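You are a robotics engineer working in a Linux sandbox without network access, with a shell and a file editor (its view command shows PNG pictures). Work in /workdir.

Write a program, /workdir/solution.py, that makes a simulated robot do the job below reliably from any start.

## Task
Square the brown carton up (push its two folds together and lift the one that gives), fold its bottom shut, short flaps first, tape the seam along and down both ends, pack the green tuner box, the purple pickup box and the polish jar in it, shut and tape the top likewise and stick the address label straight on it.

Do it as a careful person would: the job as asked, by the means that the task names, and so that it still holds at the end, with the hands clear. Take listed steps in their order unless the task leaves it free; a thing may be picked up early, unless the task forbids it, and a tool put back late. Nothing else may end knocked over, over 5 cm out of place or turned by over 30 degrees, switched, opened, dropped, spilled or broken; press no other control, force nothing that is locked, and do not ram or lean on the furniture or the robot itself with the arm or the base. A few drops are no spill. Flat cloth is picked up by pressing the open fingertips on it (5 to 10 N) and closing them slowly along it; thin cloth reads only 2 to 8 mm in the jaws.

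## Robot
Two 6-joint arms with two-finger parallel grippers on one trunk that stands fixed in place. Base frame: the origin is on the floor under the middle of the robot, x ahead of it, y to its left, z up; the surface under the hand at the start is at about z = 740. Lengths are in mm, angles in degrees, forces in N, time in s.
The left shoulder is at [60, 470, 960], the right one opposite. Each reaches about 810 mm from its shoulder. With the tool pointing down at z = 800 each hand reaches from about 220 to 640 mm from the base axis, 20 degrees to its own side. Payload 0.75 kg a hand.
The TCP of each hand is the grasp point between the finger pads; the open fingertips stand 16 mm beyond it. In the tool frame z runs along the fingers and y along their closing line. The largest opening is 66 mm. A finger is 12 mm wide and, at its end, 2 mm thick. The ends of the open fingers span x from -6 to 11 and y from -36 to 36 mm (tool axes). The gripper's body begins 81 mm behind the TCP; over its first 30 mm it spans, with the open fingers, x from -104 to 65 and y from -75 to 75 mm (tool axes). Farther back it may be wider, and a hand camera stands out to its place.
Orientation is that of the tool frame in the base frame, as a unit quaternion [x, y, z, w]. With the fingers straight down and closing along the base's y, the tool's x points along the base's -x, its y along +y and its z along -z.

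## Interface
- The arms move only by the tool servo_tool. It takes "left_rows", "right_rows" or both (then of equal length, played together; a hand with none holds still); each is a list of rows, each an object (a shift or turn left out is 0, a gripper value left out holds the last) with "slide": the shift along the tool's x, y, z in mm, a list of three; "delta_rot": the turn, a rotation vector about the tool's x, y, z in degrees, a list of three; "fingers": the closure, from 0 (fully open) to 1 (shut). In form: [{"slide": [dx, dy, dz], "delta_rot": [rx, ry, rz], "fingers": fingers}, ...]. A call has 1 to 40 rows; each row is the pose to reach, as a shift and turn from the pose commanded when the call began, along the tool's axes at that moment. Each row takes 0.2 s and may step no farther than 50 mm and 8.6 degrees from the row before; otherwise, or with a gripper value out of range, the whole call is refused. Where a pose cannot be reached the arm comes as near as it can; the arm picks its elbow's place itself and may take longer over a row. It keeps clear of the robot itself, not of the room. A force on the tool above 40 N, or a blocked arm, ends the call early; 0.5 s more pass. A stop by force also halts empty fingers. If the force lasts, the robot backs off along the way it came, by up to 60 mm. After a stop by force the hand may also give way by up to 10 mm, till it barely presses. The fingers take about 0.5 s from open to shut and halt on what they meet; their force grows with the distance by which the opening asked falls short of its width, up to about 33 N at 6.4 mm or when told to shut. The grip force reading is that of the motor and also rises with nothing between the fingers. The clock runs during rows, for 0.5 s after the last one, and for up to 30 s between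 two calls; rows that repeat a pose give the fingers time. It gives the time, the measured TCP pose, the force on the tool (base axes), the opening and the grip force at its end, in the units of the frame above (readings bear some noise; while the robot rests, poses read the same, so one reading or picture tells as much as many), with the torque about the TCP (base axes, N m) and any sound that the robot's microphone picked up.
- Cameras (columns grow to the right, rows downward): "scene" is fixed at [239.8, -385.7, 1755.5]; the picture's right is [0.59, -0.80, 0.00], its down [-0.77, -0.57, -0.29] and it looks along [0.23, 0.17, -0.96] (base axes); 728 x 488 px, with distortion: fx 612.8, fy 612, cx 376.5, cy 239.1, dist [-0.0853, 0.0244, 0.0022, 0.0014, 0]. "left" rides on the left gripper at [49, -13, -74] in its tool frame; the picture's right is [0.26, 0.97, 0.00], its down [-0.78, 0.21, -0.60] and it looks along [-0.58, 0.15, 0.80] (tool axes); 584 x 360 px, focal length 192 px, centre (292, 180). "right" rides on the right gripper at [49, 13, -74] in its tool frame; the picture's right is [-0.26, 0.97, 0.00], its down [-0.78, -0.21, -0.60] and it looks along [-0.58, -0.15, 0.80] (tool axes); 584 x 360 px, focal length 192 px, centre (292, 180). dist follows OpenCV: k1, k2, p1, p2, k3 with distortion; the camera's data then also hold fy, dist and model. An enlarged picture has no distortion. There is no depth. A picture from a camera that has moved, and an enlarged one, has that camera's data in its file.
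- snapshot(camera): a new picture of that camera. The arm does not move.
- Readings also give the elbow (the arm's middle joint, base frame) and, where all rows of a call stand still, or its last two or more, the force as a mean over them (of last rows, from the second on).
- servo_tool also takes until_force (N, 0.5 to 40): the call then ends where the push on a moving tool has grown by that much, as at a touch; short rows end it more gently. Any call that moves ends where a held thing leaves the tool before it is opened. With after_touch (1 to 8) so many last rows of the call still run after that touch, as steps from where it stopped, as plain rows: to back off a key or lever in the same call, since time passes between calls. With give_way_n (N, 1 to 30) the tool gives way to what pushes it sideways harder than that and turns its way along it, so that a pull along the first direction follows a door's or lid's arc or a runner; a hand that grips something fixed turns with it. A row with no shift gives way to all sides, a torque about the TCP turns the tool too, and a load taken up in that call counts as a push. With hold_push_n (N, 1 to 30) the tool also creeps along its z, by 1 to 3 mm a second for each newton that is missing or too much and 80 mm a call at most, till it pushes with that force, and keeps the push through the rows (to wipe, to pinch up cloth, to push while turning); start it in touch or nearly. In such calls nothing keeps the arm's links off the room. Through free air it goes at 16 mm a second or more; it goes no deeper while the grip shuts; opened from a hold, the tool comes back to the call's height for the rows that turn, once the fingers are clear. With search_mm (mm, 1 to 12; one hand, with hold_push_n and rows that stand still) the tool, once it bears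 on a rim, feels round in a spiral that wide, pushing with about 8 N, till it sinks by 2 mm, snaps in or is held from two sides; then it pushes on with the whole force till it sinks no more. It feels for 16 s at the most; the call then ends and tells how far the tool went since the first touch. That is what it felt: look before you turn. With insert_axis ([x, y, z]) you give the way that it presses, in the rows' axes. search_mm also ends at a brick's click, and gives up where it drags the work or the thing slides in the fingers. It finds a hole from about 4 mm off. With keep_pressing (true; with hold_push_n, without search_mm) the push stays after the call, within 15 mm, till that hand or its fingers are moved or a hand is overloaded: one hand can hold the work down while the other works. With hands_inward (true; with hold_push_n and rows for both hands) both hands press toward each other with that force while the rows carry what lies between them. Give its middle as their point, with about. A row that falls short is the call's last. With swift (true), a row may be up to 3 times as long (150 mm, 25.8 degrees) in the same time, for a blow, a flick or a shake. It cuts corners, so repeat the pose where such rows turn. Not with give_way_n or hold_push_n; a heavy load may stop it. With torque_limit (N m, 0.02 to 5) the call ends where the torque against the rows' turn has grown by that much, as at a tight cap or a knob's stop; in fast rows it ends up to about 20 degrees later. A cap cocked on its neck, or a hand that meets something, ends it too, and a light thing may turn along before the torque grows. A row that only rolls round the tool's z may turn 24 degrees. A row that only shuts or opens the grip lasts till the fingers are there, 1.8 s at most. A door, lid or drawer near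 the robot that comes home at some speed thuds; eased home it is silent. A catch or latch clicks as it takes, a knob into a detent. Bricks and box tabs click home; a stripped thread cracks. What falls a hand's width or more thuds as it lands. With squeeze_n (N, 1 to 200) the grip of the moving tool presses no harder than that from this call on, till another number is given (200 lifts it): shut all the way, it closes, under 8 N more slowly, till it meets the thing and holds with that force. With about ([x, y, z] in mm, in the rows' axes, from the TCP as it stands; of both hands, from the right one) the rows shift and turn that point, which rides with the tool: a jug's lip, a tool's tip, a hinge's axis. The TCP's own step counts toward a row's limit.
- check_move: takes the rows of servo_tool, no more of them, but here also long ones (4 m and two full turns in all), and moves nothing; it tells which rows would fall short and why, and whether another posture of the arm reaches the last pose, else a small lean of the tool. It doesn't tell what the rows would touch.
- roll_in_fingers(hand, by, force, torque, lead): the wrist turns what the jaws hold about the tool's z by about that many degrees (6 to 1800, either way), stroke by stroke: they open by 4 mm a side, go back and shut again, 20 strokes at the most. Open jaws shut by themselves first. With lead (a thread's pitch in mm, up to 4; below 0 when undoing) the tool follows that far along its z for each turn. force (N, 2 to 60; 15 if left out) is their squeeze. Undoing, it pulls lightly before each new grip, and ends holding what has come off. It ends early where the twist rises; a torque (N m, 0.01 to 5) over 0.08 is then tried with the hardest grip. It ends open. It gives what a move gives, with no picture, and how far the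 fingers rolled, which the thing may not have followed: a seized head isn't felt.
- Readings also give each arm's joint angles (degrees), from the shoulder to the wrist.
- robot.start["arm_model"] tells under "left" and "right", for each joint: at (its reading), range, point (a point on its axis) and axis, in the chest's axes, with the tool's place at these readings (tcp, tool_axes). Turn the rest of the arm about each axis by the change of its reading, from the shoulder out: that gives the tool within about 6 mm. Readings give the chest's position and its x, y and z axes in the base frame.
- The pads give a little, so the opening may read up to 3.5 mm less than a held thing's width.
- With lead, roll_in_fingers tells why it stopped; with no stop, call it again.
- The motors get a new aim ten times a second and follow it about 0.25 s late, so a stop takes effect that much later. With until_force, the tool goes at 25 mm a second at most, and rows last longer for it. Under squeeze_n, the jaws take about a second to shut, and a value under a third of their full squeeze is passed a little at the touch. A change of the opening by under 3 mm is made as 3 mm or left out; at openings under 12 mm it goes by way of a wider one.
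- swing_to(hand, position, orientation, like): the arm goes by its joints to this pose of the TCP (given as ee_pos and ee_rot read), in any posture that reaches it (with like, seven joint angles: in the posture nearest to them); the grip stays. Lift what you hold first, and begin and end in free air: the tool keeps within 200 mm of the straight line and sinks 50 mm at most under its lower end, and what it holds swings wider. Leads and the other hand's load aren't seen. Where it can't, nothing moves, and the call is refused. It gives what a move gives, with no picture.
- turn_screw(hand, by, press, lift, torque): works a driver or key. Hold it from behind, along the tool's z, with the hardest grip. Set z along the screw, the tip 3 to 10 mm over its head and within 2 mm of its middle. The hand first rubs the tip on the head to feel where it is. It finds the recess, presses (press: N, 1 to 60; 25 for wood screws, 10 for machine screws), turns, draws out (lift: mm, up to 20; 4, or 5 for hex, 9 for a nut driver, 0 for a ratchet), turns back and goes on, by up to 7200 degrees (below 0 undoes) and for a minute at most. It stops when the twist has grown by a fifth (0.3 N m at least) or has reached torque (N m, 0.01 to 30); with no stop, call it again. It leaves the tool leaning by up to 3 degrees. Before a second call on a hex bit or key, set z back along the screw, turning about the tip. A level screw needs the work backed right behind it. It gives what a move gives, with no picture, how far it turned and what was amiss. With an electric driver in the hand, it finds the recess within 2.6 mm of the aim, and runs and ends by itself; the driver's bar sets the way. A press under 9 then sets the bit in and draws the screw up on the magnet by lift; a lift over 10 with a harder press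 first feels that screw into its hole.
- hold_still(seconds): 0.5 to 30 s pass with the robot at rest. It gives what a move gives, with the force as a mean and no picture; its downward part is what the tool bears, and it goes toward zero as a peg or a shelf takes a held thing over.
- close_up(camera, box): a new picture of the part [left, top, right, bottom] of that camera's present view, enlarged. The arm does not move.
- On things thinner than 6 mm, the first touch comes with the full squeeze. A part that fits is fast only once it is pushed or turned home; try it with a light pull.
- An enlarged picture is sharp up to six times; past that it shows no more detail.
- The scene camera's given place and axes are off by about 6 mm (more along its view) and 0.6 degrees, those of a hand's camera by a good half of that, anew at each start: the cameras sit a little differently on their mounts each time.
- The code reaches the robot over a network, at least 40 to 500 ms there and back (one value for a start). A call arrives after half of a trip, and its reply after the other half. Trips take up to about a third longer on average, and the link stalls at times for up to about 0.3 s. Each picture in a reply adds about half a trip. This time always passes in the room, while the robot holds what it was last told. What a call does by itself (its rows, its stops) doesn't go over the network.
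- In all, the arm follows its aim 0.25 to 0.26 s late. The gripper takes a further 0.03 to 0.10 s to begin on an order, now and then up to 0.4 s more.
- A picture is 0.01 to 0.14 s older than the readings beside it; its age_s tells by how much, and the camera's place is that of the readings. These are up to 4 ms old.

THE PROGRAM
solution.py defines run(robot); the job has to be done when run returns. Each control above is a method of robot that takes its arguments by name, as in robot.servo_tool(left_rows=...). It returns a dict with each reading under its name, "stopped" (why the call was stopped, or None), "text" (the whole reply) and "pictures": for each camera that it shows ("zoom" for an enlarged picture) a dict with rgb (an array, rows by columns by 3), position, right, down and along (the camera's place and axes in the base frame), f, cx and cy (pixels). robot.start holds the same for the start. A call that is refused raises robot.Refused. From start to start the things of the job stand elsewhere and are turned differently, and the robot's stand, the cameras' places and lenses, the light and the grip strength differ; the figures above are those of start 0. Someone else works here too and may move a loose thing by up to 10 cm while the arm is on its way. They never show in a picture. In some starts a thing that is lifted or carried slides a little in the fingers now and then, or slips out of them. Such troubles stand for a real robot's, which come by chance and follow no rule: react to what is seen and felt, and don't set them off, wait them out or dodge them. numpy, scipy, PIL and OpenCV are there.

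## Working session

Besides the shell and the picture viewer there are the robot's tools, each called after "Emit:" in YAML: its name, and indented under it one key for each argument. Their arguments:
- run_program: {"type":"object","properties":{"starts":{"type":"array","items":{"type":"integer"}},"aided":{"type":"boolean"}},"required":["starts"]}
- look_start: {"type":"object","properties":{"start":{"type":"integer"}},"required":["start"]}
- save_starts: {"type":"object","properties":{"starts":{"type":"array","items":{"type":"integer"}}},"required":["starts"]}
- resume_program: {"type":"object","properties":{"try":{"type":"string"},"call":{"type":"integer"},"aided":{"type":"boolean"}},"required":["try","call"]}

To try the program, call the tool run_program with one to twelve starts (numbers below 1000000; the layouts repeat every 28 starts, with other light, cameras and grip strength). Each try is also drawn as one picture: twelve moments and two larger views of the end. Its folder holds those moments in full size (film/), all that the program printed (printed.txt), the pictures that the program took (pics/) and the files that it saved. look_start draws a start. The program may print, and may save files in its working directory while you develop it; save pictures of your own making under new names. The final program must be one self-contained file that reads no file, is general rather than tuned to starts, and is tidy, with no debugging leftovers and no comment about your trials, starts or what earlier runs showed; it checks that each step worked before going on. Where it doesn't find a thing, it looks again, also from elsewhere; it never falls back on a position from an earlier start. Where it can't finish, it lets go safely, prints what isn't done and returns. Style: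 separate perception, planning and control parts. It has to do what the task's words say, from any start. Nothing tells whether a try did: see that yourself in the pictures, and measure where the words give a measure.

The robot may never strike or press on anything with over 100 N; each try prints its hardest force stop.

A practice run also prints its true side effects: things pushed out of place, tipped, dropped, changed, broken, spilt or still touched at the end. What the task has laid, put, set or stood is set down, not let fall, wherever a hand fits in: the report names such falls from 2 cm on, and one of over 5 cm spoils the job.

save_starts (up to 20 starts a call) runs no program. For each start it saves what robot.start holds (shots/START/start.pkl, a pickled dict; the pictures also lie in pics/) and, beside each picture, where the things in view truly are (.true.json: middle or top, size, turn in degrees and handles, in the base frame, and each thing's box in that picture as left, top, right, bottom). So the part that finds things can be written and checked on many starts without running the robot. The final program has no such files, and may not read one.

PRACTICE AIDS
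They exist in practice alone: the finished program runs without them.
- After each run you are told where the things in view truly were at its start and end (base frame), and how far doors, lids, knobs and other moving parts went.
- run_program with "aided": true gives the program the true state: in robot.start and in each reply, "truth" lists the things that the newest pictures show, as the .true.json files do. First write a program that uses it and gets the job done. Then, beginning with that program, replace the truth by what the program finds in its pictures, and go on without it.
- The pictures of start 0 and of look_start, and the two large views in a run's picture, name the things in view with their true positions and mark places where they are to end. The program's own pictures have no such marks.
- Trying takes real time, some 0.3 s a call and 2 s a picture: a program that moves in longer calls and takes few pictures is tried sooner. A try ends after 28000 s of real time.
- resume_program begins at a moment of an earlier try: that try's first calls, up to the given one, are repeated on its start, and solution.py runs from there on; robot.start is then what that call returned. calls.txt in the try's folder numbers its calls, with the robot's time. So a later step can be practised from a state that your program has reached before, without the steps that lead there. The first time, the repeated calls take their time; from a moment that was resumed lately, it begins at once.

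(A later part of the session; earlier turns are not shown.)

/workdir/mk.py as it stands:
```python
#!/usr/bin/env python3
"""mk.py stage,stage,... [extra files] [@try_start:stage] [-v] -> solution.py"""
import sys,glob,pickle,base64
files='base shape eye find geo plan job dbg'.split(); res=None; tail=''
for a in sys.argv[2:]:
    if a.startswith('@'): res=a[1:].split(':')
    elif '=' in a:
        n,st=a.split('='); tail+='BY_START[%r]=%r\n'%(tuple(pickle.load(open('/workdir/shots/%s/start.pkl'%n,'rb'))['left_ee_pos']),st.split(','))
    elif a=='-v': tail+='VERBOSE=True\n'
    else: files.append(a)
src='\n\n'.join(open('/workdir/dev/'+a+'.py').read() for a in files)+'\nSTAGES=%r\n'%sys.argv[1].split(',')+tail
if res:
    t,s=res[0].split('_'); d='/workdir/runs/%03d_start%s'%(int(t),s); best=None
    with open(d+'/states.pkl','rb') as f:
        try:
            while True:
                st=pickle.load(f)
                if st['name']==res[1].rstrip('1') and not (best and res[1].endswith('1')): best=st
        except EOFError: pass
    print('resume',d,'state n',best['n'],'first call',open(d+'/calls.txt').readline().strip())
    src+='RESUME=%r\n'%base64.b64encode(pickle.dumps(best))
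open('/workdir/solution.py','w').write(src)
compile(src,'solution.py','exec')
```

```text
truly, parts that move: brown carton front bottom flap turns from 90 (shut) to 0 (open) degrees: 0 at the start, -1.5 to 90.3 on the way, 90 at the end; brown carton left bottom flap turns from 90 (shut) to 0 (open) degrees: 0 at the start, 0 to 109.9 on the way, 89.7 at the end; brown carton back bottom flap turns from 90 (shut) to 0 (open) degrees: 0 at the start, -1.4 to 90.3 on the way, 90 at the end; brown carton left wall turns from 90 (shut) to 0 (open) degrees: 2 at the start, 2 to 134.7 on the way, 89.9 at the end; brown carton right bottom flap turns from 90 (shut) to 0 (open) degrees: -0 at the start, -2.3 to 109.9 on the way, 89.7 at the end; brown carton back wall turns from 90 (shut) to 0 (open) degrees: 178 at the start, 45.3 to 178 on the way, 90.1 at the end; brown carton left top flap turns from 90 (shut) to 0 (open) degrees: 0 at the start, -5 to 102.5 on the way, 90 at the end; brown carton front top flap turns from 90 (shut) to 0 (open) degrees: 0 at the start, -0.8 to 90.3 on the way, 90.2 at the end
The carton is packed, taped and labelled.

start 428: the program ran to its end; ended at 1310 s after 577 calls; force stops 0; side effects: none; picture: runs/117_start428/film.png
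truly, at the start (base frame, mm): green tuner box middle [472.0, 218.0, 757.0], turned 71.0 degrees; brown carton inside top [465.0, -137.0, 828.0], turned -95.0 degrees; purple pickup box middle [409.0, 39.0, 759.0], turned 17.0 degrees; polish jar middle [367.0, 316.0, 761.0], turned -13.0 degrees; address label middle [566.0, 125.0, 815.0], turned -90.0 degrees; brown carton left bottom flap middle [422.0, -98.0, 749.0], turned to 0.0 degrees (shut 90.0, open 0.0); brown carton front bottom flap middle [415.0, -133.0, 742.0], turned to 0.0 degrees (shut 90.0, open 0.0); brown carton back bottom flap middle [402.0, -302.0, 752.0], turned to 0.0 degrees (shut 90.0, open 0.0); brown carton left wall middle [512.0, -105.0, 749.0], turned to 2.0 degrees (shut 90.0, open 0.0); label feeder middle [626.0, 125.0, 777.0], turned -90.0 degrees; brown carton back wall middle [495.0, -310.0, 752.0], turned to 178.0 degrees (shut 90.0, open 0.0)
truly, at the end (base frame, mm): brown carton middle [504.0, -167.0, 792.0], turned -58.0 degrees; address label middle [455.0, -178.0, 845.0], turned -150.0 degrees; brown carton left top flap middle [387.0, -145.0, 839.0], turned to 90.0 degrees (shut 90.0, open 0.0); brown carton right top flap middle [472.0, -278.0, 839.0], turned to 90.0 degrees (shut 90.0, open 0.0); brown carton left wall middle [365.0, -108.0, 792.0], turned to 91.2 degrees (shut 90.0, open 0.0); brown carton back top flap middle [391.0, -233.0, 843.0], turned to 90.0 degrees (shut 90.0, open 0.0); brown carton right wall middle [494.0, -315.0, 792.0], turned to 91.2 degrees (shut 90.0, open 0.0); brown carton front top flap middle [467.0, -190.0, 843.0], turned to 90.3 degrees (shut 90.0, open 0.0); red tape gun middle [536.0, -545.0, 769.0], turned 5.0 degrees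; brown carton back wall middle [355.0, -256.0, 792.0], turned to 88.8 degrees (shut 90.0, open 0.0); label feeder middle [626.0, 125.0, 777.0], turned -90.0 degrees
truly, parts that move: brown carton left bottom flap turns from 90 (shut) to 0 (open) degrees: 0 at the start, -1.7 to 113.8 on the way, 89.7 at the end; brown carton front bottom flap turns from 90 (shut) to 0 (open) degrees: 0 at the start, -0.2 to 90.3 on the way, 90 at the end; brown carton back bottom flap turns from 90 (shut) to 0 (open) degrees: 0 at the start, -1.6 to 90.3 on the way, 90 at the end; brown carton left wall turns from 90 (shut) to 0 (open) degrees: 2 at the start, 2 to 135 on the way, 91.2 at the end; brown carton back wall turns from 90 (shut) to 0 (open) degrees: 178 at the start, 45 to 178 on the way, 88.8 at the end; brown carton back top flap turns from 90 (shut) to 0 (open) degrees: 0 at the start, -0.9 to 90.3 on the way, 90 at the end; brown carton right wall turns from 90 (shut) to 0 (open) degrees: 2 at the start, 2 to 135 on the way, 91.2 at the end; brown carton right top flap turns from 90 (shut) to 0 (open) degrees: -0 at the start, -0.5 to 105.2 on the way, 90 at the end
The carton is packed, taped and labelled.

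start 429: the program ran to its end; ended at 1211 s after 629 calls; force stops 0; side effects: none; picture: runs/117_start429/film.png
truly, at the start (base frame, mm): green tuner box middle [419.0, 119.0, 757.0], turned -80.0 degrees; brown carton inside top [440.0, -117.0, 828.0], turned -101.0 degrees; purple pickup box middle [321.0, 153.0, 759.0], turned 137.0 degrees; polish jar middle [367.0, 254.0, 761.0], turned 178.0 degrees; address label middle [516.0, 75.0, 815.0], turned -90.0 degrees; brown carton front bottom flap middle [392.0, -108.0, 742.0], turned to 0.0 degrees (shut 90.0, open 0.0); brown carton left bottom flap middle [402.0, -74.0, 749.0], turned to 0.0 degrees (shut 90.0, open 0.0); brown carton back bottom flap middle [360.0, -274.0, 752.0], turned to 0.0 degrees (shut 90.0, open 0.0); brown carton left wall middle [490.0, -91.0, 749.0], turned to 2.0 degrees (shut 90.0, open 0.0); brown carton back wall middle [452.0, -292.0, 752.0], turned to 178.0 degrees (shut 90.0, open 0.0); brown carton front top flap middle [576.0, -143.0, 742.0], turned to 0.0 degrees (shut 90.0, open 0.0); brown carton left top flap middle [579.0, -107.0, 749.0], turned to 0.0 degrees (shut 90.0, open 0.0); brown carton back top flap middle [544.0, -310.0, 752.0], turned to 0.0 degrees (shut 90.0, open 0.0); label feeder middle [576.0, 75.0, 777.0], turned -90.0 degrees; leaflet middle [784.0, -250.0, 873.0], turned -90.0 degrees
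truly, at the end (base frame, mm): brown carton middle [510.0, -154.0, 792.0], turned -54.0 degrees; address label middle [468.0, -171.0, 845.0], turned -146.0 degrees; brown carton left top flap middle [393.0, -142.0, 839.0], turned to 90.0 degrees (shut 90.0, open 0.0); brown carton right top flap middle [487.0, -268.0, 839.0], turned to 90.0 degrees (shut 90.0, open 0.0); red tape gun middle [477.0, -591.0, 769.0], turned 6.0 degrees; brown carton left wall middle [367.0, -107.0, 792.0], turned to 90.5 degrees (shut 90.0, open 0.0); brown carton back top flap middle [404.0, -230.0, 843.0], turned to 90.0 degrees (shut 90.0, open 0.0); label feeder middle [576.0, 75.0, 777.0], turned -90.0 degrees; brown carton front top flap middle [475.0, -180.0, 843.0], turned to 90.2 degrees (shut 90.0, open 0.0); brown carton right wall middle [512.0, -303.0, 792.0], turned to 90.5 degrees (shut 90.0, open 0.0); brown carton back wall middle [370.0, -256.0, 792.0], turned to 89.5 degrees (shut 90.0, open 0.0)
truly, parts that move: brown carton front bottom flap turns from 90 (shut) to 0 (open) degrees: 0 at the start, -10.4 to 90.3 on the way, 90 at the end; brown carton left bottom flap turns from 90 (shut) to 0 (open) degrees: 0 at the start, -0.1 to 113.2 on the way, 89.7 at the end; brown carton back bottom flap turns from 90 (shut) to 0 (open) degrees: 0 at the start, -6.9 to 90.3 on the way, 90 at the end; brown carton left wall turns from 90 (shut) to 0 (open) degrees: 2 at the start, 2 to 135 on the way, 90.5 at the end; brown carton back wall turns from 90 (shut) to 0 (open) degrees: 178 at the start, 45 to 178 on the way, 89.5 at the end; brown carton front top flap turns from 90 (shut) to 0 (open) degrees: 0 at the start, -4.4 to 90.3 on the way, 90.2 at the end; brown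 carton left top flap turns from 90 (shut) to 0 (open) degrees: 0 at the start, -0.2 to 102.5 on the way, 90 at the end; brown carton back top flap turns from 90 (shut) to 0 (open) degrees: 0 at the start, -1.4 to 90.3 on the way, 90 at the end
The carton is packed, taped and labelled.

start 430: the program ran to its end; ended at 1177 s after 641 calls; force stops 0; side effects: none; picture: runs/117_start430/film.png
truly, at the start (base frame, mm): brown carton middle [427.0, -159.0, 742.0], turned -72.0 degrees; green tuner box middle [531.0, 81.0, 757.0], turned -4.0 degrees; brown carton inside top [385.0, -173.0, 828.0], turned -72.0 degrees; purple pickup box middle [401.0, 140.0, 759.0], turned 166.0 degrees; polish jar middle [440.0, 247.0, 761.0], turned 124.0 degrees; address label middle [507.0, 205.0, 815.0], turned -96.0 degrees; brown carton left bottom flap middle [331.0, -154.0, 749.0], turned to 0.0 degrees (shut 90.0, open 0.0); brown carton front bottom flap middle [338.0, -189.0, 742.0], turned to 0.0 degrees (shut 90.0, open 0.0); brown carton left wall middle [416.0, -126.0, 749.0], turned to 2.0 degrees (shut 90.0, open 0.0); brown carton left top flap middle [502.0, -98.0, 749.0], turned to 0.0 degrees (shut 90.0, open 0.0); brown carton front top flap middle [517.0, -130.0, 742.0], turned to 0.0 degrees (shut 90.0, open 0.0); brown carton back bottom flap middle [392.0, -350.0, 752.0], turned to 0.0 degrees (shut 90.0, open 0.0); label feeder middle [567.0, 199.0, 777.0], turned -96.0 degrees; brown carton back wall middle [481.0, -320.0, 752.0], turned to 178.0 degrees (shut 90.0, open 0.0); brown carton right bottom flap middle [407.0, -382.0, 745.0], turned to -0.0 degrees (shut 90.0, open 0.0); brown carton right wall middle [492.0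, -354.0, 745.0], turned to 2.0 degrees (shut 90.0, open 0.0)
truly, at the end (base frame, mm): brown carton middle [492.0, -160.0, 792.0], turned -52.0 degrees; address label middle [459.0, -184.0, 845.0], turned -142.0 degrees; brown carton left top flap middle [372.0, -151.0, 839.0], turned to 90.0 degrees (shut 90.0, open 0.0); brown carton right top flap middle [472.0, -273.0, 839.0], turned to 90.0 degrees (shut 90.0, open 0.0); brown carton back top flap middle [386.0, -237.0, 843.0], turned to 90.0 degrees (shut 90.0, open 0.0); brown carton left wall middle [347.0, -116.0, 792.0], turned to 91.8 degrees (shut 90.0, open 0.0); brown carton front top flap middle [458.0, -187.0, 843.0], turned to 90.2 degrees (shut 90.0, open 0.0); brown carton right wall middle [498.0, -308.0, 792.0], turned to 91.8 degrees (shut 90.0, open 0.0); red tape gun middle [553.0, -514.0, 769.0], turned -23.0 degrees; brown carton back wall middle [352.0, -263.0, 792.0], turned to 88.2 degrees (shut 90.0, open 0.0); label feeder middle [567.0, 199.0, 777.0], turned -96.0 degrees; brown carton back bottom flap middle [386.0, -237.0, 742.0], turned to 90.0 degrees (shut 90.0, open 0.0)
truly, parts that move: brown carton left bottom flap turns from 90 (shut) to 0 (open) degrees: 0 at the start, 0 to 114.1 on the way, 89.7 at the end; brown carton front bottom flap turns from 90 (shut) to 0 (open) degrees: 0 at the start, -0.8 to 90.3 on the way, 90 at the end; brown carton left wall turns from 90 (shut) to 0 (open) degrees: 2 at the start, 2 to 135 on the way, 91.8 at the end; brown carton left top flap turns from 90 (shut) to 0 (open) degrees: 0 at the start, 0 to 102.5 on the way, 90 at the end; brown carton front top flap turns from 90 (shut) to 0 (open) degrees: 0 at the start, -1.2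 to 90.3 on the way, 90.2 at the end; brown carton back bottom flap turns from 90 (shut) to 0 (open) degrees: 0 at the start, -2.2 to 90.3 on the way, 90 at the end; brown carton back wall turns from 90 (shut) to 0 (open) degrees: 178 at the start, 45 to 178 on the way, 88.2 at the end; brown carton right bottom flap turns from 90 (shut) to 0 (open) degrees: -0 at the start, -2.6 to 109.7 on the way, 89.7 at the end
The carton is packed, taped and labelled.

start 431: the program ran to its end; ended at 658 s after 339 calls; force stops 0; side effects: pc pickup is still touched; pc tuners is still touched; pc polish is still touched; picture: runs/117_start431/film.png
truly, at the start (base frame, mm): brown carton middle [445.0, -15.0, 742.0], turned -90.0 degrees; green tuner box middle [423.0, 272.0, 757.0], turned 80.0 degrees; brown carton inside top [400.0, -15.0, 828.0], turned -90.0 degrees; purple pickup box middle [306.0, 156.0, 759.0], turned -14.0 degrees; polish jar middle [314.0, 400.0, 761.0], turned 41.0 degrees; address label middle [516.0, 225.0, 815.0], turned -90.0 degrees; brown carton front bottom flap middle [351.0, -15.0, 742.0], turned to 0.0 degrees (shut 90.0, open 0.0); brown carton left bottom flap middle [355.0, 20.0, 749.0], turned to 0.0 degrees (shut 90.0, open 0.0); brown carton left wall middle [445.0, 20.0, 749.0], turned to 2.0 degrees (shut 90.0, open 0.0); brown carton back bottom flap middle [351.0, -185.0, 752.0], turned to 0.0 degrees (shut 90.0, open 0.0); brown carton back wall middle [445.0, -185.0, 752.0], turned to 178.0 degrees (shut 90.0, open 0.0); label feeder middle [576.0, 225.0, 777.0], turned -90.0 degrees; brown carton left top flap middle [535.0, 20.0, 749.0], turned to 0.0 degrees (shut 90.0, open 0.0); brown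 carton front top flap middle [539.0, -15.0, 742.0], turned to 0.0 degrees (shut 90.0, open 0.0); brown carton back top flap middle [539.0, -185.0, 752.0], turned to 0.0 degrees (shut 90.0, open 0.0)
truly, at the end (base frame, mm): brown carton middle [287.0, -197.0, 876.0], turned -73.0 degrees; green tuner box middle [9.0, -92.0, 850.0], turned 0.0 degrees; brown carton inside top [370.0, -171.0, 921.0], turned -73.0 degrees; purple pickup box middle [6.0, -5.0, 852.0], turned 1.0 degrees; polish jar middle [8.0, 81.0, 854.0], turned 43.0 degrees; address label middle [516.0, 225.0, 815.0], turned -90.0 degrees; brown carton left bottom flap middle [347.0, -95.0, 923.0], turned to 89.9 degrees (shut 90.0, open 0.0); brown carton right bottom flap middle [392.0, -245.0, 923.0], turned to 89.9 degrees (shut 90.0, open 0.0); brown carton back bottom flap middle [411.0, -155.0, 927.0], turned to 90.2 degrees (shut 90.0, open 0.0); brown carton right wall middle [406.0, -286.0, 876.0], turned to 91.0 degrees (shut 90.0, open 0.0); brown carton front bottom flap middle [328.0, -185.0, 927.0], turned to 90.2 degrees (shut 90.0, open 0.0); brown carton left wall middle [333.0, -54.0, 876.0], turned to 91.0 degrees (shut 90.0, open 0.0); brown carton back wall middle [452.0, -142.0, 876.0], turned to 89.0 degrees (shut 90.0, open 0.0); red tape gun middle [471.0, -437.0, 769.0], turned 15.0 degrees; brown carton left top flap middle [333.0, -54.0, 787.0], turned to 0.0 degrees (shut 90.0, open 0.0); brown carton front top flap middle [288.0, -197.0, 783.0], turned to 1.3 degrees (shut 90.0, open 0.0)
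truly, parts that move: brown carton front bottom flap turns from 90 (shut) to 0 (open) degrees: 0 at the start, -1.5 to 90.3 on the way, 90.2 at the end; brown carton left bottom flap turns from 90 (shut) to 0 (open) degrees: 0 at the start, 0 to 114.5 on the way, 89.9 at the end; brown carton left wall turns from 90 (shut) to 0 (open) degrees: 2 at the start, 2 to 135 on the way, 91 at the end; brown carton back bottom flap turns from 90 (shut) to 0 (open) degrees: 0 at the start, -2.4 to 90.3 on the way, 90.2 at the end; brown carton back wall turns from 90 (shut) to 0 (open) degrees: 178 at the start, 45 to 178 on the way, 89 at the end; brown carton left top flap turns from 90 (shut) to 0 (open) degrees: 0 at the start, 0 to 0 on the way, 0 at the end; brown carton front top flap turns from 90 (shut) to 0 (open) degrees: 0 at the start, -1.4 to 1.7 on the way, 1.3 at the end; brown carton back top flap turns from 90 (shut) to 0 (open) degrees: 0 at the start, -0.9 to 3.1 on the way, 2 at the end
Not done: turning it over, packing, folding its top shut, taping its top, sticking the label on (the right hand cannot reach)

start 432: the program ran to its end; ended at 1096 s after 607 calls; force stops 0; side effects: none; picture: runs/117_start432/film.png
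truly, at the start (base frame, mm): brown carton middle [415.0, -204.0, 742.0], turned -97.0 degrees; green tuner box middle [304.0, 134.0, 757.0], turned -65.0 degrees; brown carton inside top [371.0, -199.0, 828.0], turned -97.0 degrees; purple pickup box middle [341.0, 10.0, 759.0], turned -11.0 degrees; polish jar middle [473.0, 264.0, 761.0], turned -149.0 degrees; address label middle [459.0, 62.0, 815.0], turned -57.0 degrees; brown carton left bottom flap middle [330.0, -158.0, 749.0], turned to 0.0 degrees (shut 90.0, open 0.0); brown carton left wall middle [419.0, -169.0, 749.0], turned to 2.0 degrees (shut 90.0, open 0.0); brown carton front bottom flap middle [322.0, -193.0, 742.0], turned to 0.0 degrees (shut 90.0, open 0.0); brown carton left top flap middle [509.0, -180.0, 749.0], turned to 0.0 degrees (shut 90.0, open 0.0); brown carton front top flap middle [508.0, -216.0, 742.0], turned to 0.0 degrees (shut 90.0, open 0.0); label feeder middle [510.0, 95.0, 777.0], turned -57.0 degrees; brown carton back wall middle [394.0, -373.0, 752.0], turned to 178.0 degrees (shut 90.0, open 0.0); brown carton back bottom flap middle [301.0, -361.0, 752.0], turned to 0.0 degrees (shut 90.0, open 0.0); brown carton back top flap middle [488.0, -384.0, 752.0], turned to 0.0 degrees (shut 90.0, open 0.0); brown carton right bottom flap middle [301.0, -397.0, 745.0], turned to -0.0 degrees (shut 90.0, open 0.0)
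truly, at the end (base frame, mm): brown carton middle [501.0, -160.0, 792.0], turned -55.0 degrees; address label middle [457.0, -176.0, 845.0], turned -148.0 degrees; brown carton left top flap middle [384.0, -145.0, 839.0], turned to 90.0 degrees (shut 90.0, open 0.0); label feeder middle [510.0, 95.0, 777.0], turned -57.0 degrees; brown carton right top flap middle [476.0, -273.0, 839.0], turned to 90.0 degrees (shut 90.0, open 0.0); brown carton left wall middle [360.0, -109.0, 792.0], turned to 90.5 degrees (shut 90.0, open 0.0); brown carton back top flap middle [394.0, -233.0, 843.0], turned to 90.0 degrees (shut 90.0, open 0.0); red tape gun middle [460.0, -627.0, 769.0], turned -10.0 degrees; brown carton front top flap middle [466.0, -185.0, 843.0], turned to 90.3 degrees (shut 90.0, open 0.0); brown carton right wall middle [500.0, -309.0, 792.0], turned to 90.5 degrees (shut 90.0, open 0.0); brown carton back wall middle [359.0, -258.0, 792.0], turned to 89.5 degrees (shut 90.0, open 0.0); brown carton back bottom flap middle [394.0, -233.0, 742.0], turned to 90.0 degrees (shut 90.0, open 0.0)
truly, parts that move: brown carton left bottom flap turns from 90 (shut) to 0 (open) degrees: 0 at the start, -0.1 to 115.2 on the way, 89.7 at the end; brown carton left wall turns from 90 (shut) to 0 (open) degrees: 2 at the start, 2 to 135 on the way, 90.5 at the end; brown carton front bottom flap turns from 90 (shut) to 0 (open) degrees: 0 at the start, -0.8 to 90.3 on the way, 90 at the end; brown carton left top flap turns from 90 (shut) to 0 (open) degrees: 0 at the start, -2.2 to 102.5 on the way, 90 at the end; brown carton front top flap turns from 90 (shut) to 0 (open) degrees: 0 at the start, -0.9 to 90.3 on the way, 90.3 at the end; brown carton back wall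 turns from 90 (shut) to 0 (open) degrees: 178 at the start, 45 to 178 on the way, 89.5 at the end; brown carton back bottom flap turns from 90 (shut) to 0 (open) degrees: 0 at the start, -1.1 to 90.3 on the way, 90 at the end; brown carton back top flap turns from 90 (shut) to 0 (open) degrees: 0 at the start, -1 to 90.3 on the way, 90 at the end
The carton is packed, taped and labelled.

start 433: the program ran to its end; ended at 1089 s after 577 calls; force stops 0; side effects: none; picture: runs/117_start433/film.png
truly, at the start (base frame, mm): green tuner box middle [425.0, 165.0, 757.0], turned 52.0 degrees; brown carton inside top [450.0, -47.0, 828.0], turned -85.0 degrees; purple pickup box middle [307.0, 127.0, 759.0], turned 66.0 degrees; polish jar middle [347.0, 282.0, 761.0], turned -156.0 degrees; address label middle [538.0, 212.0, 815.0], turned -116.0 degrees; brown carton left bottom flap middle [402.0, -16.0, 749.0], turned to 0.0 degrees (shut 90.0, open 0.0); brown carton front bottom flap middle [401.0, -52.0, 742.0], turned to 0.0 degrees (shut 90.0, open 0.0); brown carton back bottom flap middle [416.0, -221.0, 752.0], turned to 0.0 degrees (shut 90.0, open 0.0); brown carton left wall middle [491.0, -8.0, 749.0], turned to 2.0 degrees (shut 90.0, open 0.0); brown carton right bottom flap middle [423.0, -256.0, 745.0], turned to -0.0 degrees (shut 90.0, open 0.0); label feeder middle [592.0, 185.0, 777.0], turned -116.0 degrees; brown carton back wall middle [510.0, -212.0, 752.0], turned to 178.0 degrees (shut 90.0, open 0.0); brown carton left top flap middle [581.0, 0.0, 749.0], turned to 0.0 degrees (shut 90.0, open 0.0)
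truly, at the end (base frame, mm): brown carton middle [495.0, -160.0, 792.0], turned -53.0 degrees; address label middle [447.0, -177.0, 845.0], turned -145.0 degrees; brown carton left top flap middle [376.0, -149.0, 839.0], turned to 90.0 degrees (shut 90.0, open 0.0); brown carton right top flap middle [473.0, -273.0, 839.0], turned to 90.0 degrees (shut 90.0, open 0.0); brown carton left wall middle [351.0, -114.0, 792.0], turned to 91.3 degrees (shut 90.0, open 0.0); brown carton back top flap middle [389.0, -236.0, 843.0], turned to 90.0 degrees (shut 90.0, open 0.0); brown carton front top flap middle [461.0, -186.0, 843.0], turned to 90.3 degrees (shut 90.0, open 0.0); brown carton right wall middle [498.0, -308.0, 792.0], turned to 91.3 degrees (shut 90.0, open 0.0); red tape gun middle [547.0, -490.0, 769.0], turned 16.0 degrees; brown carton back wall middle [354.0, -262.0, 792.0], turned to 88.7 degrees (shut 90.0, open 0.0); label feeder middle [592.0, 185.0, 777.0], turned -116.0 degrees; brown carton back bottom flap middle [389.0, -236.0, 742.0], turned to 90.0 degrees (shut 90.0, open 0.0)
truly, parts that move: brown carton left bottom flap turns from 90 (shut) to 0 (open) degrees: 0 at the start, 0 to 115.5 on the way, 89.7 at the end; brown carton front bottom flap turns from 90 (shut) to 0 (open) degrees: 0 at the start, -0.1 to 90.3 on the way, 90 at the end; brown carton back bottom flap turns from 90 (shut) to 0 (open) degrees: 0 at the start, -1.6 to 90.3 on the way, 90 at the end; brown carton left wall turns from 90 (shut) to 0 (open) degrees: 2 at the start, 2 to 135 on the way, 91.3 at the end; brown carton right bottom flap turns from 90 (shut) to 0 (open) degrees: -0 at the start, -1.8 to 106.5 on the way, 89.7 at the end; brown carton back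 wall turns from 90 (shut) to 0 (open) degrees: 178 at the start, 45 to 178 on the way, 88.7 at the end; brown carton left top flap turns from 90 (shut) to 0 (open) degrees: 0 at the start, 0 to 102.5 on the way, 90 at the end; brown carton right wall turns from 90 (shut) to 0 (open) degrees: 2 at the start, 2 to 135 on the way, 91.3 at the end
The carton is packed, taped and labelled.

start 434: the program ran to its end; ended at 1128 s after 575 calls; force stops 0; side effects: none; picture: runs/117_start434/film.png
truly, at the start (base frame, mm): brown carton middle [474.0, -68.0, 742.0], turned -85.0 degrees; green tuner box middle [414.0, 294.0, 757.0], turned 61.0 degrees; brown carton inside top [429.0, -71.0, 828.0], turned -85.0 degrees; purple pickup box middle [332.0, 134.0, 759.0], turned 86.0 degrees; polish jar middle [414.0, 152.0, 761.0], turned 23.0 degrees; address label middle [524.0, 219.0, 815.0], turned -74.0 degrees; brown carton front bottom flap middle [380.0, -75.0, 742.0], turned to 0.0 degrees (shut 90.0, open 0.0); brown carton left bottom flap middle [381.0, -40.0, 749.0], turned to 0.0 degrees (shut 90.0, open 0.0); brown carton back bottom flap middle [393.0, -245.0, 752.0], turned to 0.0 degrees (shut 90.0, open 0.0); brown carton left wall middle [471.0, -33.0, 749.0], turned to 2.0 degrees (shut 90.0, open 0.0); brown carton back wall middle [487.0, -237.0, 752.0], turned to 178.0 degrees (shut 90.0, open 0.0); label feeder middle [582.0, 236.0, 777.0], turned -74.0 degrees; brown carton left top flap middle [560.0, -26.0, 749.0], turned to 0.0 degrees (shut 90.0, open 0.0); brown carton front top flap middle [567.0, -60.0, 742.0], turned to 0.0 degrees (shut 90.0, open 0.0); brown carton back top flap middle [581.0, -230.0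, 752.0], turned to 0.0 degrees (shut 90.0, open 0.0); red tape gun middle [500.0, -439.0, 769.0], turned 17.0 degrees
truly, at the end (base frame, mm): brown carton middle [510.0, -153.0, 792.0], turned -56.0 degrees; address label middle [461.0, -165.0, 845.0], turned -148.0 degrees; brown carton left top flap middle [392.0, -136.0, 839.0], turned to 90.0 degrees (shut 90.0, open 0.0); brown carton right top flap middle [482.0, -266.0, 839.0], turned to 90.0 degrees (shut 90.0, open 0.0); brown carton left wall middle [368.0, -100.0, 792.0], turned to 90.7 degrees (shut 90.0, open 0.0); brown carton back top flap middle [400.0, -224.0, 843.0], turned to 90.0 degrees (shut 90.0, open 0.0); red tape gun middle [516.0, -434.0, 769.0], turned 17.0 degrees; brown carton right wall middle [506.0, -302.0, 792.0], turned to 90.7 degrees (shut 90.0, open 0.0); brown carton front top flap middle [474.0, -177.0, 843.0], turned to 90.2 degrees (shut 90.0, open 0.0); brown carton back wall middle [365.0, -249.0, 792.0], turned to 89.3 degrees (shut 90.0, open 0.0); label feeder middle [582.0, 236.0, 777.0], turned -74.0 degrees
truly, parts that move: brown carton front bottom flap turns from 90 (shut) to 0 (open) degrees: 0 at the start, -1.7 to 90.3 on the way, 90 at the end; brown carton left bottom flap turns from 90 (shut) to 0 (open) degrees: 0 at the start, 0 to 112.5 on the way, 89.7 at the end; brown carton back bottom flap turns from 90 (shut) to 0 (open) degrees: 0 at the start, -1.6 to 90.3 on the way, 90 at the end; brown carton left wall turns from 90 (shut) to 0 (open) degrees: 2 at the start, 2 to 135 on the way, 90.7 at the end; brown carton back wall turns from 90 (shut) to 0 (open) degrees: 178 at the start, 45 to 178 on the way, 89.3 at the end; brown carton left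 top flap turns from 90 (shut) to 0 (open) degrees: 0 at the start, 0 to 102.5 on the way, 90 at the end; brown carton front top flap turns from 90 (shut) to 0 (open) degrees: 0 at the start, -1.2 to 90.3 on the way, 90.2 at the end; brown carton back top flap turns from 90 (shut) to 0 (open) degrees: 0 at the start, -1.7 to 90.3 on the way, 90 at the end
The carton is packed, taped and labelled.

start 435: the program ran to its end; ended at 482 s after 240 calls; force stops 0; side effects: pc pickup is still touched; pc tuners is still touched; pc polish is still touched; picture: runs/117_start435/film.png
truly, at the start (base frame, mm): brown carton middle [414.0, -246.0, 742.0], turned -96.0 degrees; green tuner box middle [419.0, 111.0, 757.0], turned 177.0 degrees; brown carton inside top [370.0, -242.0, 828.0], turned -96.0 degrees; purple pickup box middle [357.0, 2.0, 759.0], turned -67.0 degrees; polish jar middle [462.0, 228.0, 761.0], turned -57.0 degrees; address label middle [528.0, 30.0, 815.0], turned -75.0 degrees; brown carton back top flap middle [491.0, -424.0, 752.0], turned to 0.0 degrees (shut 90.0, open 0.0); brown carton front top flap middle [508.0, -255.0, 742.0], turned to 0.0 degrees (shut 90.0, open 0.0); brown carton back wall middle [398.0, -415.0, 752.0], turned to 178.0 degrees (shut 90.0, open 0.0); brown carton left top flap middle [507.0, -220.0, 749.0], turned to 0.0 degrees (shut 90.0, open 0.0); brown carton left wall middle [418.0, -211.0, 749.0], turned to 2.0 degrees (shut 90.0, open 0.0); leaflet middle [716.0, -349.0, 873.0], turned -100.0 degrees; brown carton back bottom flap middle [305.0, -406.0, 752.0], turned to 0.0 degrees (shut 90.0, open 0.0); brown carton front bottom flap middle [321.0, -237.0, 742.0], turned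 to 0.0 degrees (shut 90.0, open 0.0); brown carton left bottom flap middle [328.0, -202.0, 749.0], turned to 0.0 degrees (shut 90.0, open 0.0); label feeder middle [586.0, 45.0, 777.0], turned -75.0 degrees
truly, at the end (base frame, mm): brown carton middle [329.0, -249.0, 876.0], turned -53.0 degrees; green tuner box middle [11.0, -81.0, 850.0], turned 180.0 degrees; brown carton inside top [398.0, -197.0, 921.0], turned -53.0 degrees; purple pickup box middle [14.0, 83.0, 852.0], turned 0.0 degrees; polish jar middle [9.0, 0.0, 854.0], turned -65.0 degrees; address label middle [528.0, 30.0, 815.0], turned -75.0 degrees; red tape gun middle [501.0, -679.0, 769.0], turned -4.0 degrees; brown carton left bottom flap middle [351.0, -134.0, 925.0], turned to 87.5 degrees (shut 90.0, open 0.0); brown carton front bottom flap middle [356.0, -228.0, 953.0], turned to 52.5 degrees (shut 90.0, open 0.0); brown carton back bottom flap middle [440.0, -165.0, 953.0], turned to 52.5 degrees (shut 90.0, open 0.0); brown carton left wall middle [325.0, -99.0, 876.0], turned to 89.9 degrees (shut 90.0, open 0.0); brown carton right bottom flap middle [445.0, -259.0, 925.0], turned to 87.5 degrees (shut 90.0, open 0.0); brown carton back wall middle [467.0, -144.0, 876.0], turned to 90.1 degrees (shut 90.0, open 0.0); brown carton left top flap middle [324.0, -99.0, 787.0], turned to -0.3 degrees (shut 90.0, open 0.0); brown carton front top flap middle [329.0, -249.0, 783.0], turned to -0.2 degrees (shut 90.0, open 0.0); brown carton right top flap middle [471.0, -294.0, 787.0], turned to 0.1 degrees (shut 90.0, open 0.0)
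truly, parts that move: brown carton back top flap turns from 90 (shut) to 0 (open) degrees: 0 at the start, -1.9 to 0.6 on the way, 0.4 at the end; brown carton front top flap turns from 90 (shut) to 0 (open) degrees: 0 at the start, -2.1 to 12.8 on the way, -0.2 at the end; brown carton back wall turns from 90 (shut) to 0 (open) degrees: 178 at the start, 45 to 178 on the way, 90.1 at the end; brown carton left top flap turns from 90 (shut) to 0 (open) degrees: 0 at the start, -0.4 to 0 on the way, -0.3 at the end; brown carton left wall turns from 90 (shut) to 0 (open) degrees: 2 at the start, 2 to 135 on the way, 89.9 at the end; brown carton back bottom flap turns from 90 (shut) to 0 (open) degrees: 0 at the start, -1.5 to 90.3 on the way, 52.5 at the end; brown carton front bottom flap turns from 90 (shut) to 0 (open) degrees: 0 at the start, -1.9 to 90.3 on the way, 52.5 at the end; brown carton left bottom flap turns from 90 (shut) to 0 (open) degrees: 0 at the start, -1 to 111.4 on the way, 87.5 at the end
Not done: taping its bottom, turning it over, packing, folding its top shut, taping its top, sticking the label on (the tape gun is not to be seen in the hand)

start 436: the program ran to its end; ended at 1163 s after 571 calls; force stops 0; side effects: none; picture: runs/117_start436/film.png
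truly, at the start (base frame, mm): brown carton middle [358.0, -65.0, 742.0], turned -89.0 degrees; green tuner box middle [417.0, 122.0, 757.0], turned 1.0 degrees; brown carton inside top [313.0, -65.0, 828.0], turned -89.0 degrees; purple pickup box middle [308.0, 157.0, 759.0], turned -82.0 degrees; polish jar middle [442.0, 275.0, 761.0], turned -12.0 degrees; address label middle [557.0, 112.0, 815.0], turned -81.0 degrees; brown carton left wall middle [357.0, -30.0, 749.0], turned to 2.0 degrees (shut 90.0, open 0.0); brown carton left bottom flap middle [267.0, -31.0, 749.0], turned to 0.0 degrees (shut 90.0, open 0.0); brown carton front bottom flap middle [264.0, -66.0, 742.0], turned to 0.0 degrees (shut 90.0, open 0.0); brown carton left top flap middle [447.0, -29.0, 749.0], turned to 0.0 degrees (shut 90.0, open 0.0); brown carton front top flap middle [451.0, -64.0, 742.0], turned to 0.0 degrees (shut 90.0, open 0.0); brown carton back wall middle [359.0, -235.0, 752.0], turned to 178.0 degrees (shut 90.0, open 0.0); brown carton back bottom flap middle [266.0, -236.0, 752.0], turned to 0.0 degrees (shut 90.0, open 0.0); brown carton back top flap middle [453.0, -234.0, 752.0], turned to 0.0 degrees (shut 90.0, open 0.0); brown carton right wall middle [360.0, -270.0, 745.0], turned to 2.0 degrees (shut 90.0, open 0.0); brown carton right bottom flap middle [270.0, -271.0, 745.0], turned to -0.0 degrees (shut 90.0, open 0.0)
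truly, at the end (base frame, mm): brown carton middle [490.0, -163.0, 792.0], turned -53.0 degrees; address label middle [443.0, -179.0, 845.0], turned -146.0 degrees; brown carton left top flap middle [371.0, -151.0, 839.0], turned to 90.0 degrees (shut 90.0, open 0.0); red tape gun middle [456.0, -545.0, 769.0], turned 7.0 degrees; brown carton right top flap middle [468.0, -275.0, 839.0], turned to 90.0 degrees (shut 90.0, open 0.0); brown carton left wall middle [346.0, -116.0, 792.0], turned to 91.6 degrees (shut 90.0, open 0.0); brown carton back top flap middle [383.0, -237.0, 843.0], turned to 90.0 degrees (shut 90.0, open 0.0); brown carton front top flap middle [456.0, -189.0, 843.0], turned to 90.3 degrees (shut 90.0, open 0.0); brown carton right wall middle [493.0, -310.0, 792.0], turned to 91.6 degrees (shut 90.0, open 0.0); brown carton back wall middle [349.0, -263.0, 792.0], turned to 88.4 degrees (shut 90.0, open 0.0); label feeder middle [616.0, 122.0, 777.0], turned -81.0 degrees; brown carton back bottom flap middle [383.0, -237.0, 742.0], turned to 90.0 degrees (shut 90.0, open 0.0)
truly, parts that move: brown carton left wall turns from 90 (shut) to 0 (open) degrees: 2 at the start, 2 to 135 on the way, 91.6 at the end; brown carton left bottom flap turns from 90 (shut) to 0 (open) degrees: 0 at the start, -0.6 to 112.9 on the way, 89.7 at the end; brown carton front bottom flap turns from 90 (shut) to 0 (open) degrees: 0 at the start, -0.7 to 90.3 on the way, 90 at the end; brown carton left top flap turns from 90 (shut) to 0 (open) degrees: 0 at the start, -0.9 to 102.5 on the way, 90 at the end; brown carton front top flap turns from 90 (shut) to 0 (open) degrees: 0 at the start, -1.1 to 90.3 on the way, 90.3 at the end; brown carton back wall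 turns from 90 (shut) to 0 (open) degrees: 178 at the start, 45 to 178 on the way, 88.4 at the end; brown carton back bottom flap turns from 90 (shut) to 0 (open) degrees: 0 at the start, -1.5 to 90.3 on the way, 90 at the end; brown carton back top flap turns from 90 (shut) to 0 (open) degrees: 0 at the start, -1.3 to 90.3 on the way, 90 at the end
The carton is packed, taped and labelled.
```

```bash
cd /workdir; cat final.py | head -40; ls dev/*.py | head -80; wc -l solution.py; cat all.sh
```

```text
#!/usr/bin/env python3
"""final.py -> solution.py without the development part"""
part={a:open('/workdir/dev/'+a+'.py').read() for a in 'base shape eye find geo plan job main'.split()}
base=part['base']; a,b,c=base.index('HANDS = '),base.index('class Arm:'),base.index('def route(')
DOC='''"""Sets up a flat carton, tapes its bottom, packs it, tapes its top and labels it.

The file has five parts: models of the robot and the things, perception, planning, control of the arms, and the job's steps.
Lengths are in mm, angles in degrees and forces in N. A pose is a 4 x 4 matrix in the base frame.
"""
'''
def head(t): return '# %s\n# %s\n# %s\n'%('-'*120,t,'-'*120)
def join(*ps): return '\n\n'.join(p.strip('\n')+'\n' for p in ps)
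def section(t,*ps):
    body=join(*ps)
    return head(t)+('\n\n' if body.startswith(('def ','class ')) else '\n')+body
src=join(DOC+base[:a],
  section("Models: poses, the arms' kinematics, and the shapes of the hands and the things",base[a:b],base[c:],part['shape']),
  section('Perception: pictures, colours, and models fitted to their edges',part['eye'],part['find']),
  section('Planning: places, grasps and ways that the arms can reach and that keep clear',part['geo'],part['plan']),
  section('Control: driving the soft arms by true poses',base[b:c]),
  section('The job: its steps, each with its check',part['job'],part['main']))
open('/workdir/solution.py','w').write(src)
compile(src,'solution.py','exec')
print(len(src.split('\n')),'lines')
dev/base.py
dev/base_old.py
dev/bird.py
dev/camerr.py
dev/dbg.py
dev/dry_more.py
dev/e1.py
dev/e2.py
dev/e3.py
dev/e4.py
dev/e5.py
dev/e6.py
dev/e7.py
dev/e8.py
dev/ed.py
dev/eye.py
dev/find.py
dev/fitcam.py
dev/fitcam2.py
dev/fitj.py
dev/fitj2.py
dev/geo.py
dev/gun0.py
dev/gungeo.py
dev/jar.py
dev/job.py
dev/lay.py
dev/main.py
dev/mont.py
dev/mv.py
dev/pic.py
dev/plan.py
dev/plat.py
dev/q.py
dev/shape.py
dev/sq.py
dev/sum.py
dev/t1.py
dev/t10.py
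dev/t2.py
dev/t3.py
dev/t4.py
dev/t5.py
dev/t6.py
dev/t7.py
dev/t8.py
dev/t9.py
dev/tapes.py
dev/verify.py
dev/viewcal.py
dev/x.py
dev/x2.py
dev/xd.py
dev/xg.py
2901 solution.py
#!/bin/bash
./mk.py survey,clear_table,square_up,stand_up,close_flaps,tape,turn_over,pack,close_flaps,tape,label "$@"; ./names.py | grep -E "UNDEF|unknown attrs: \{"
```

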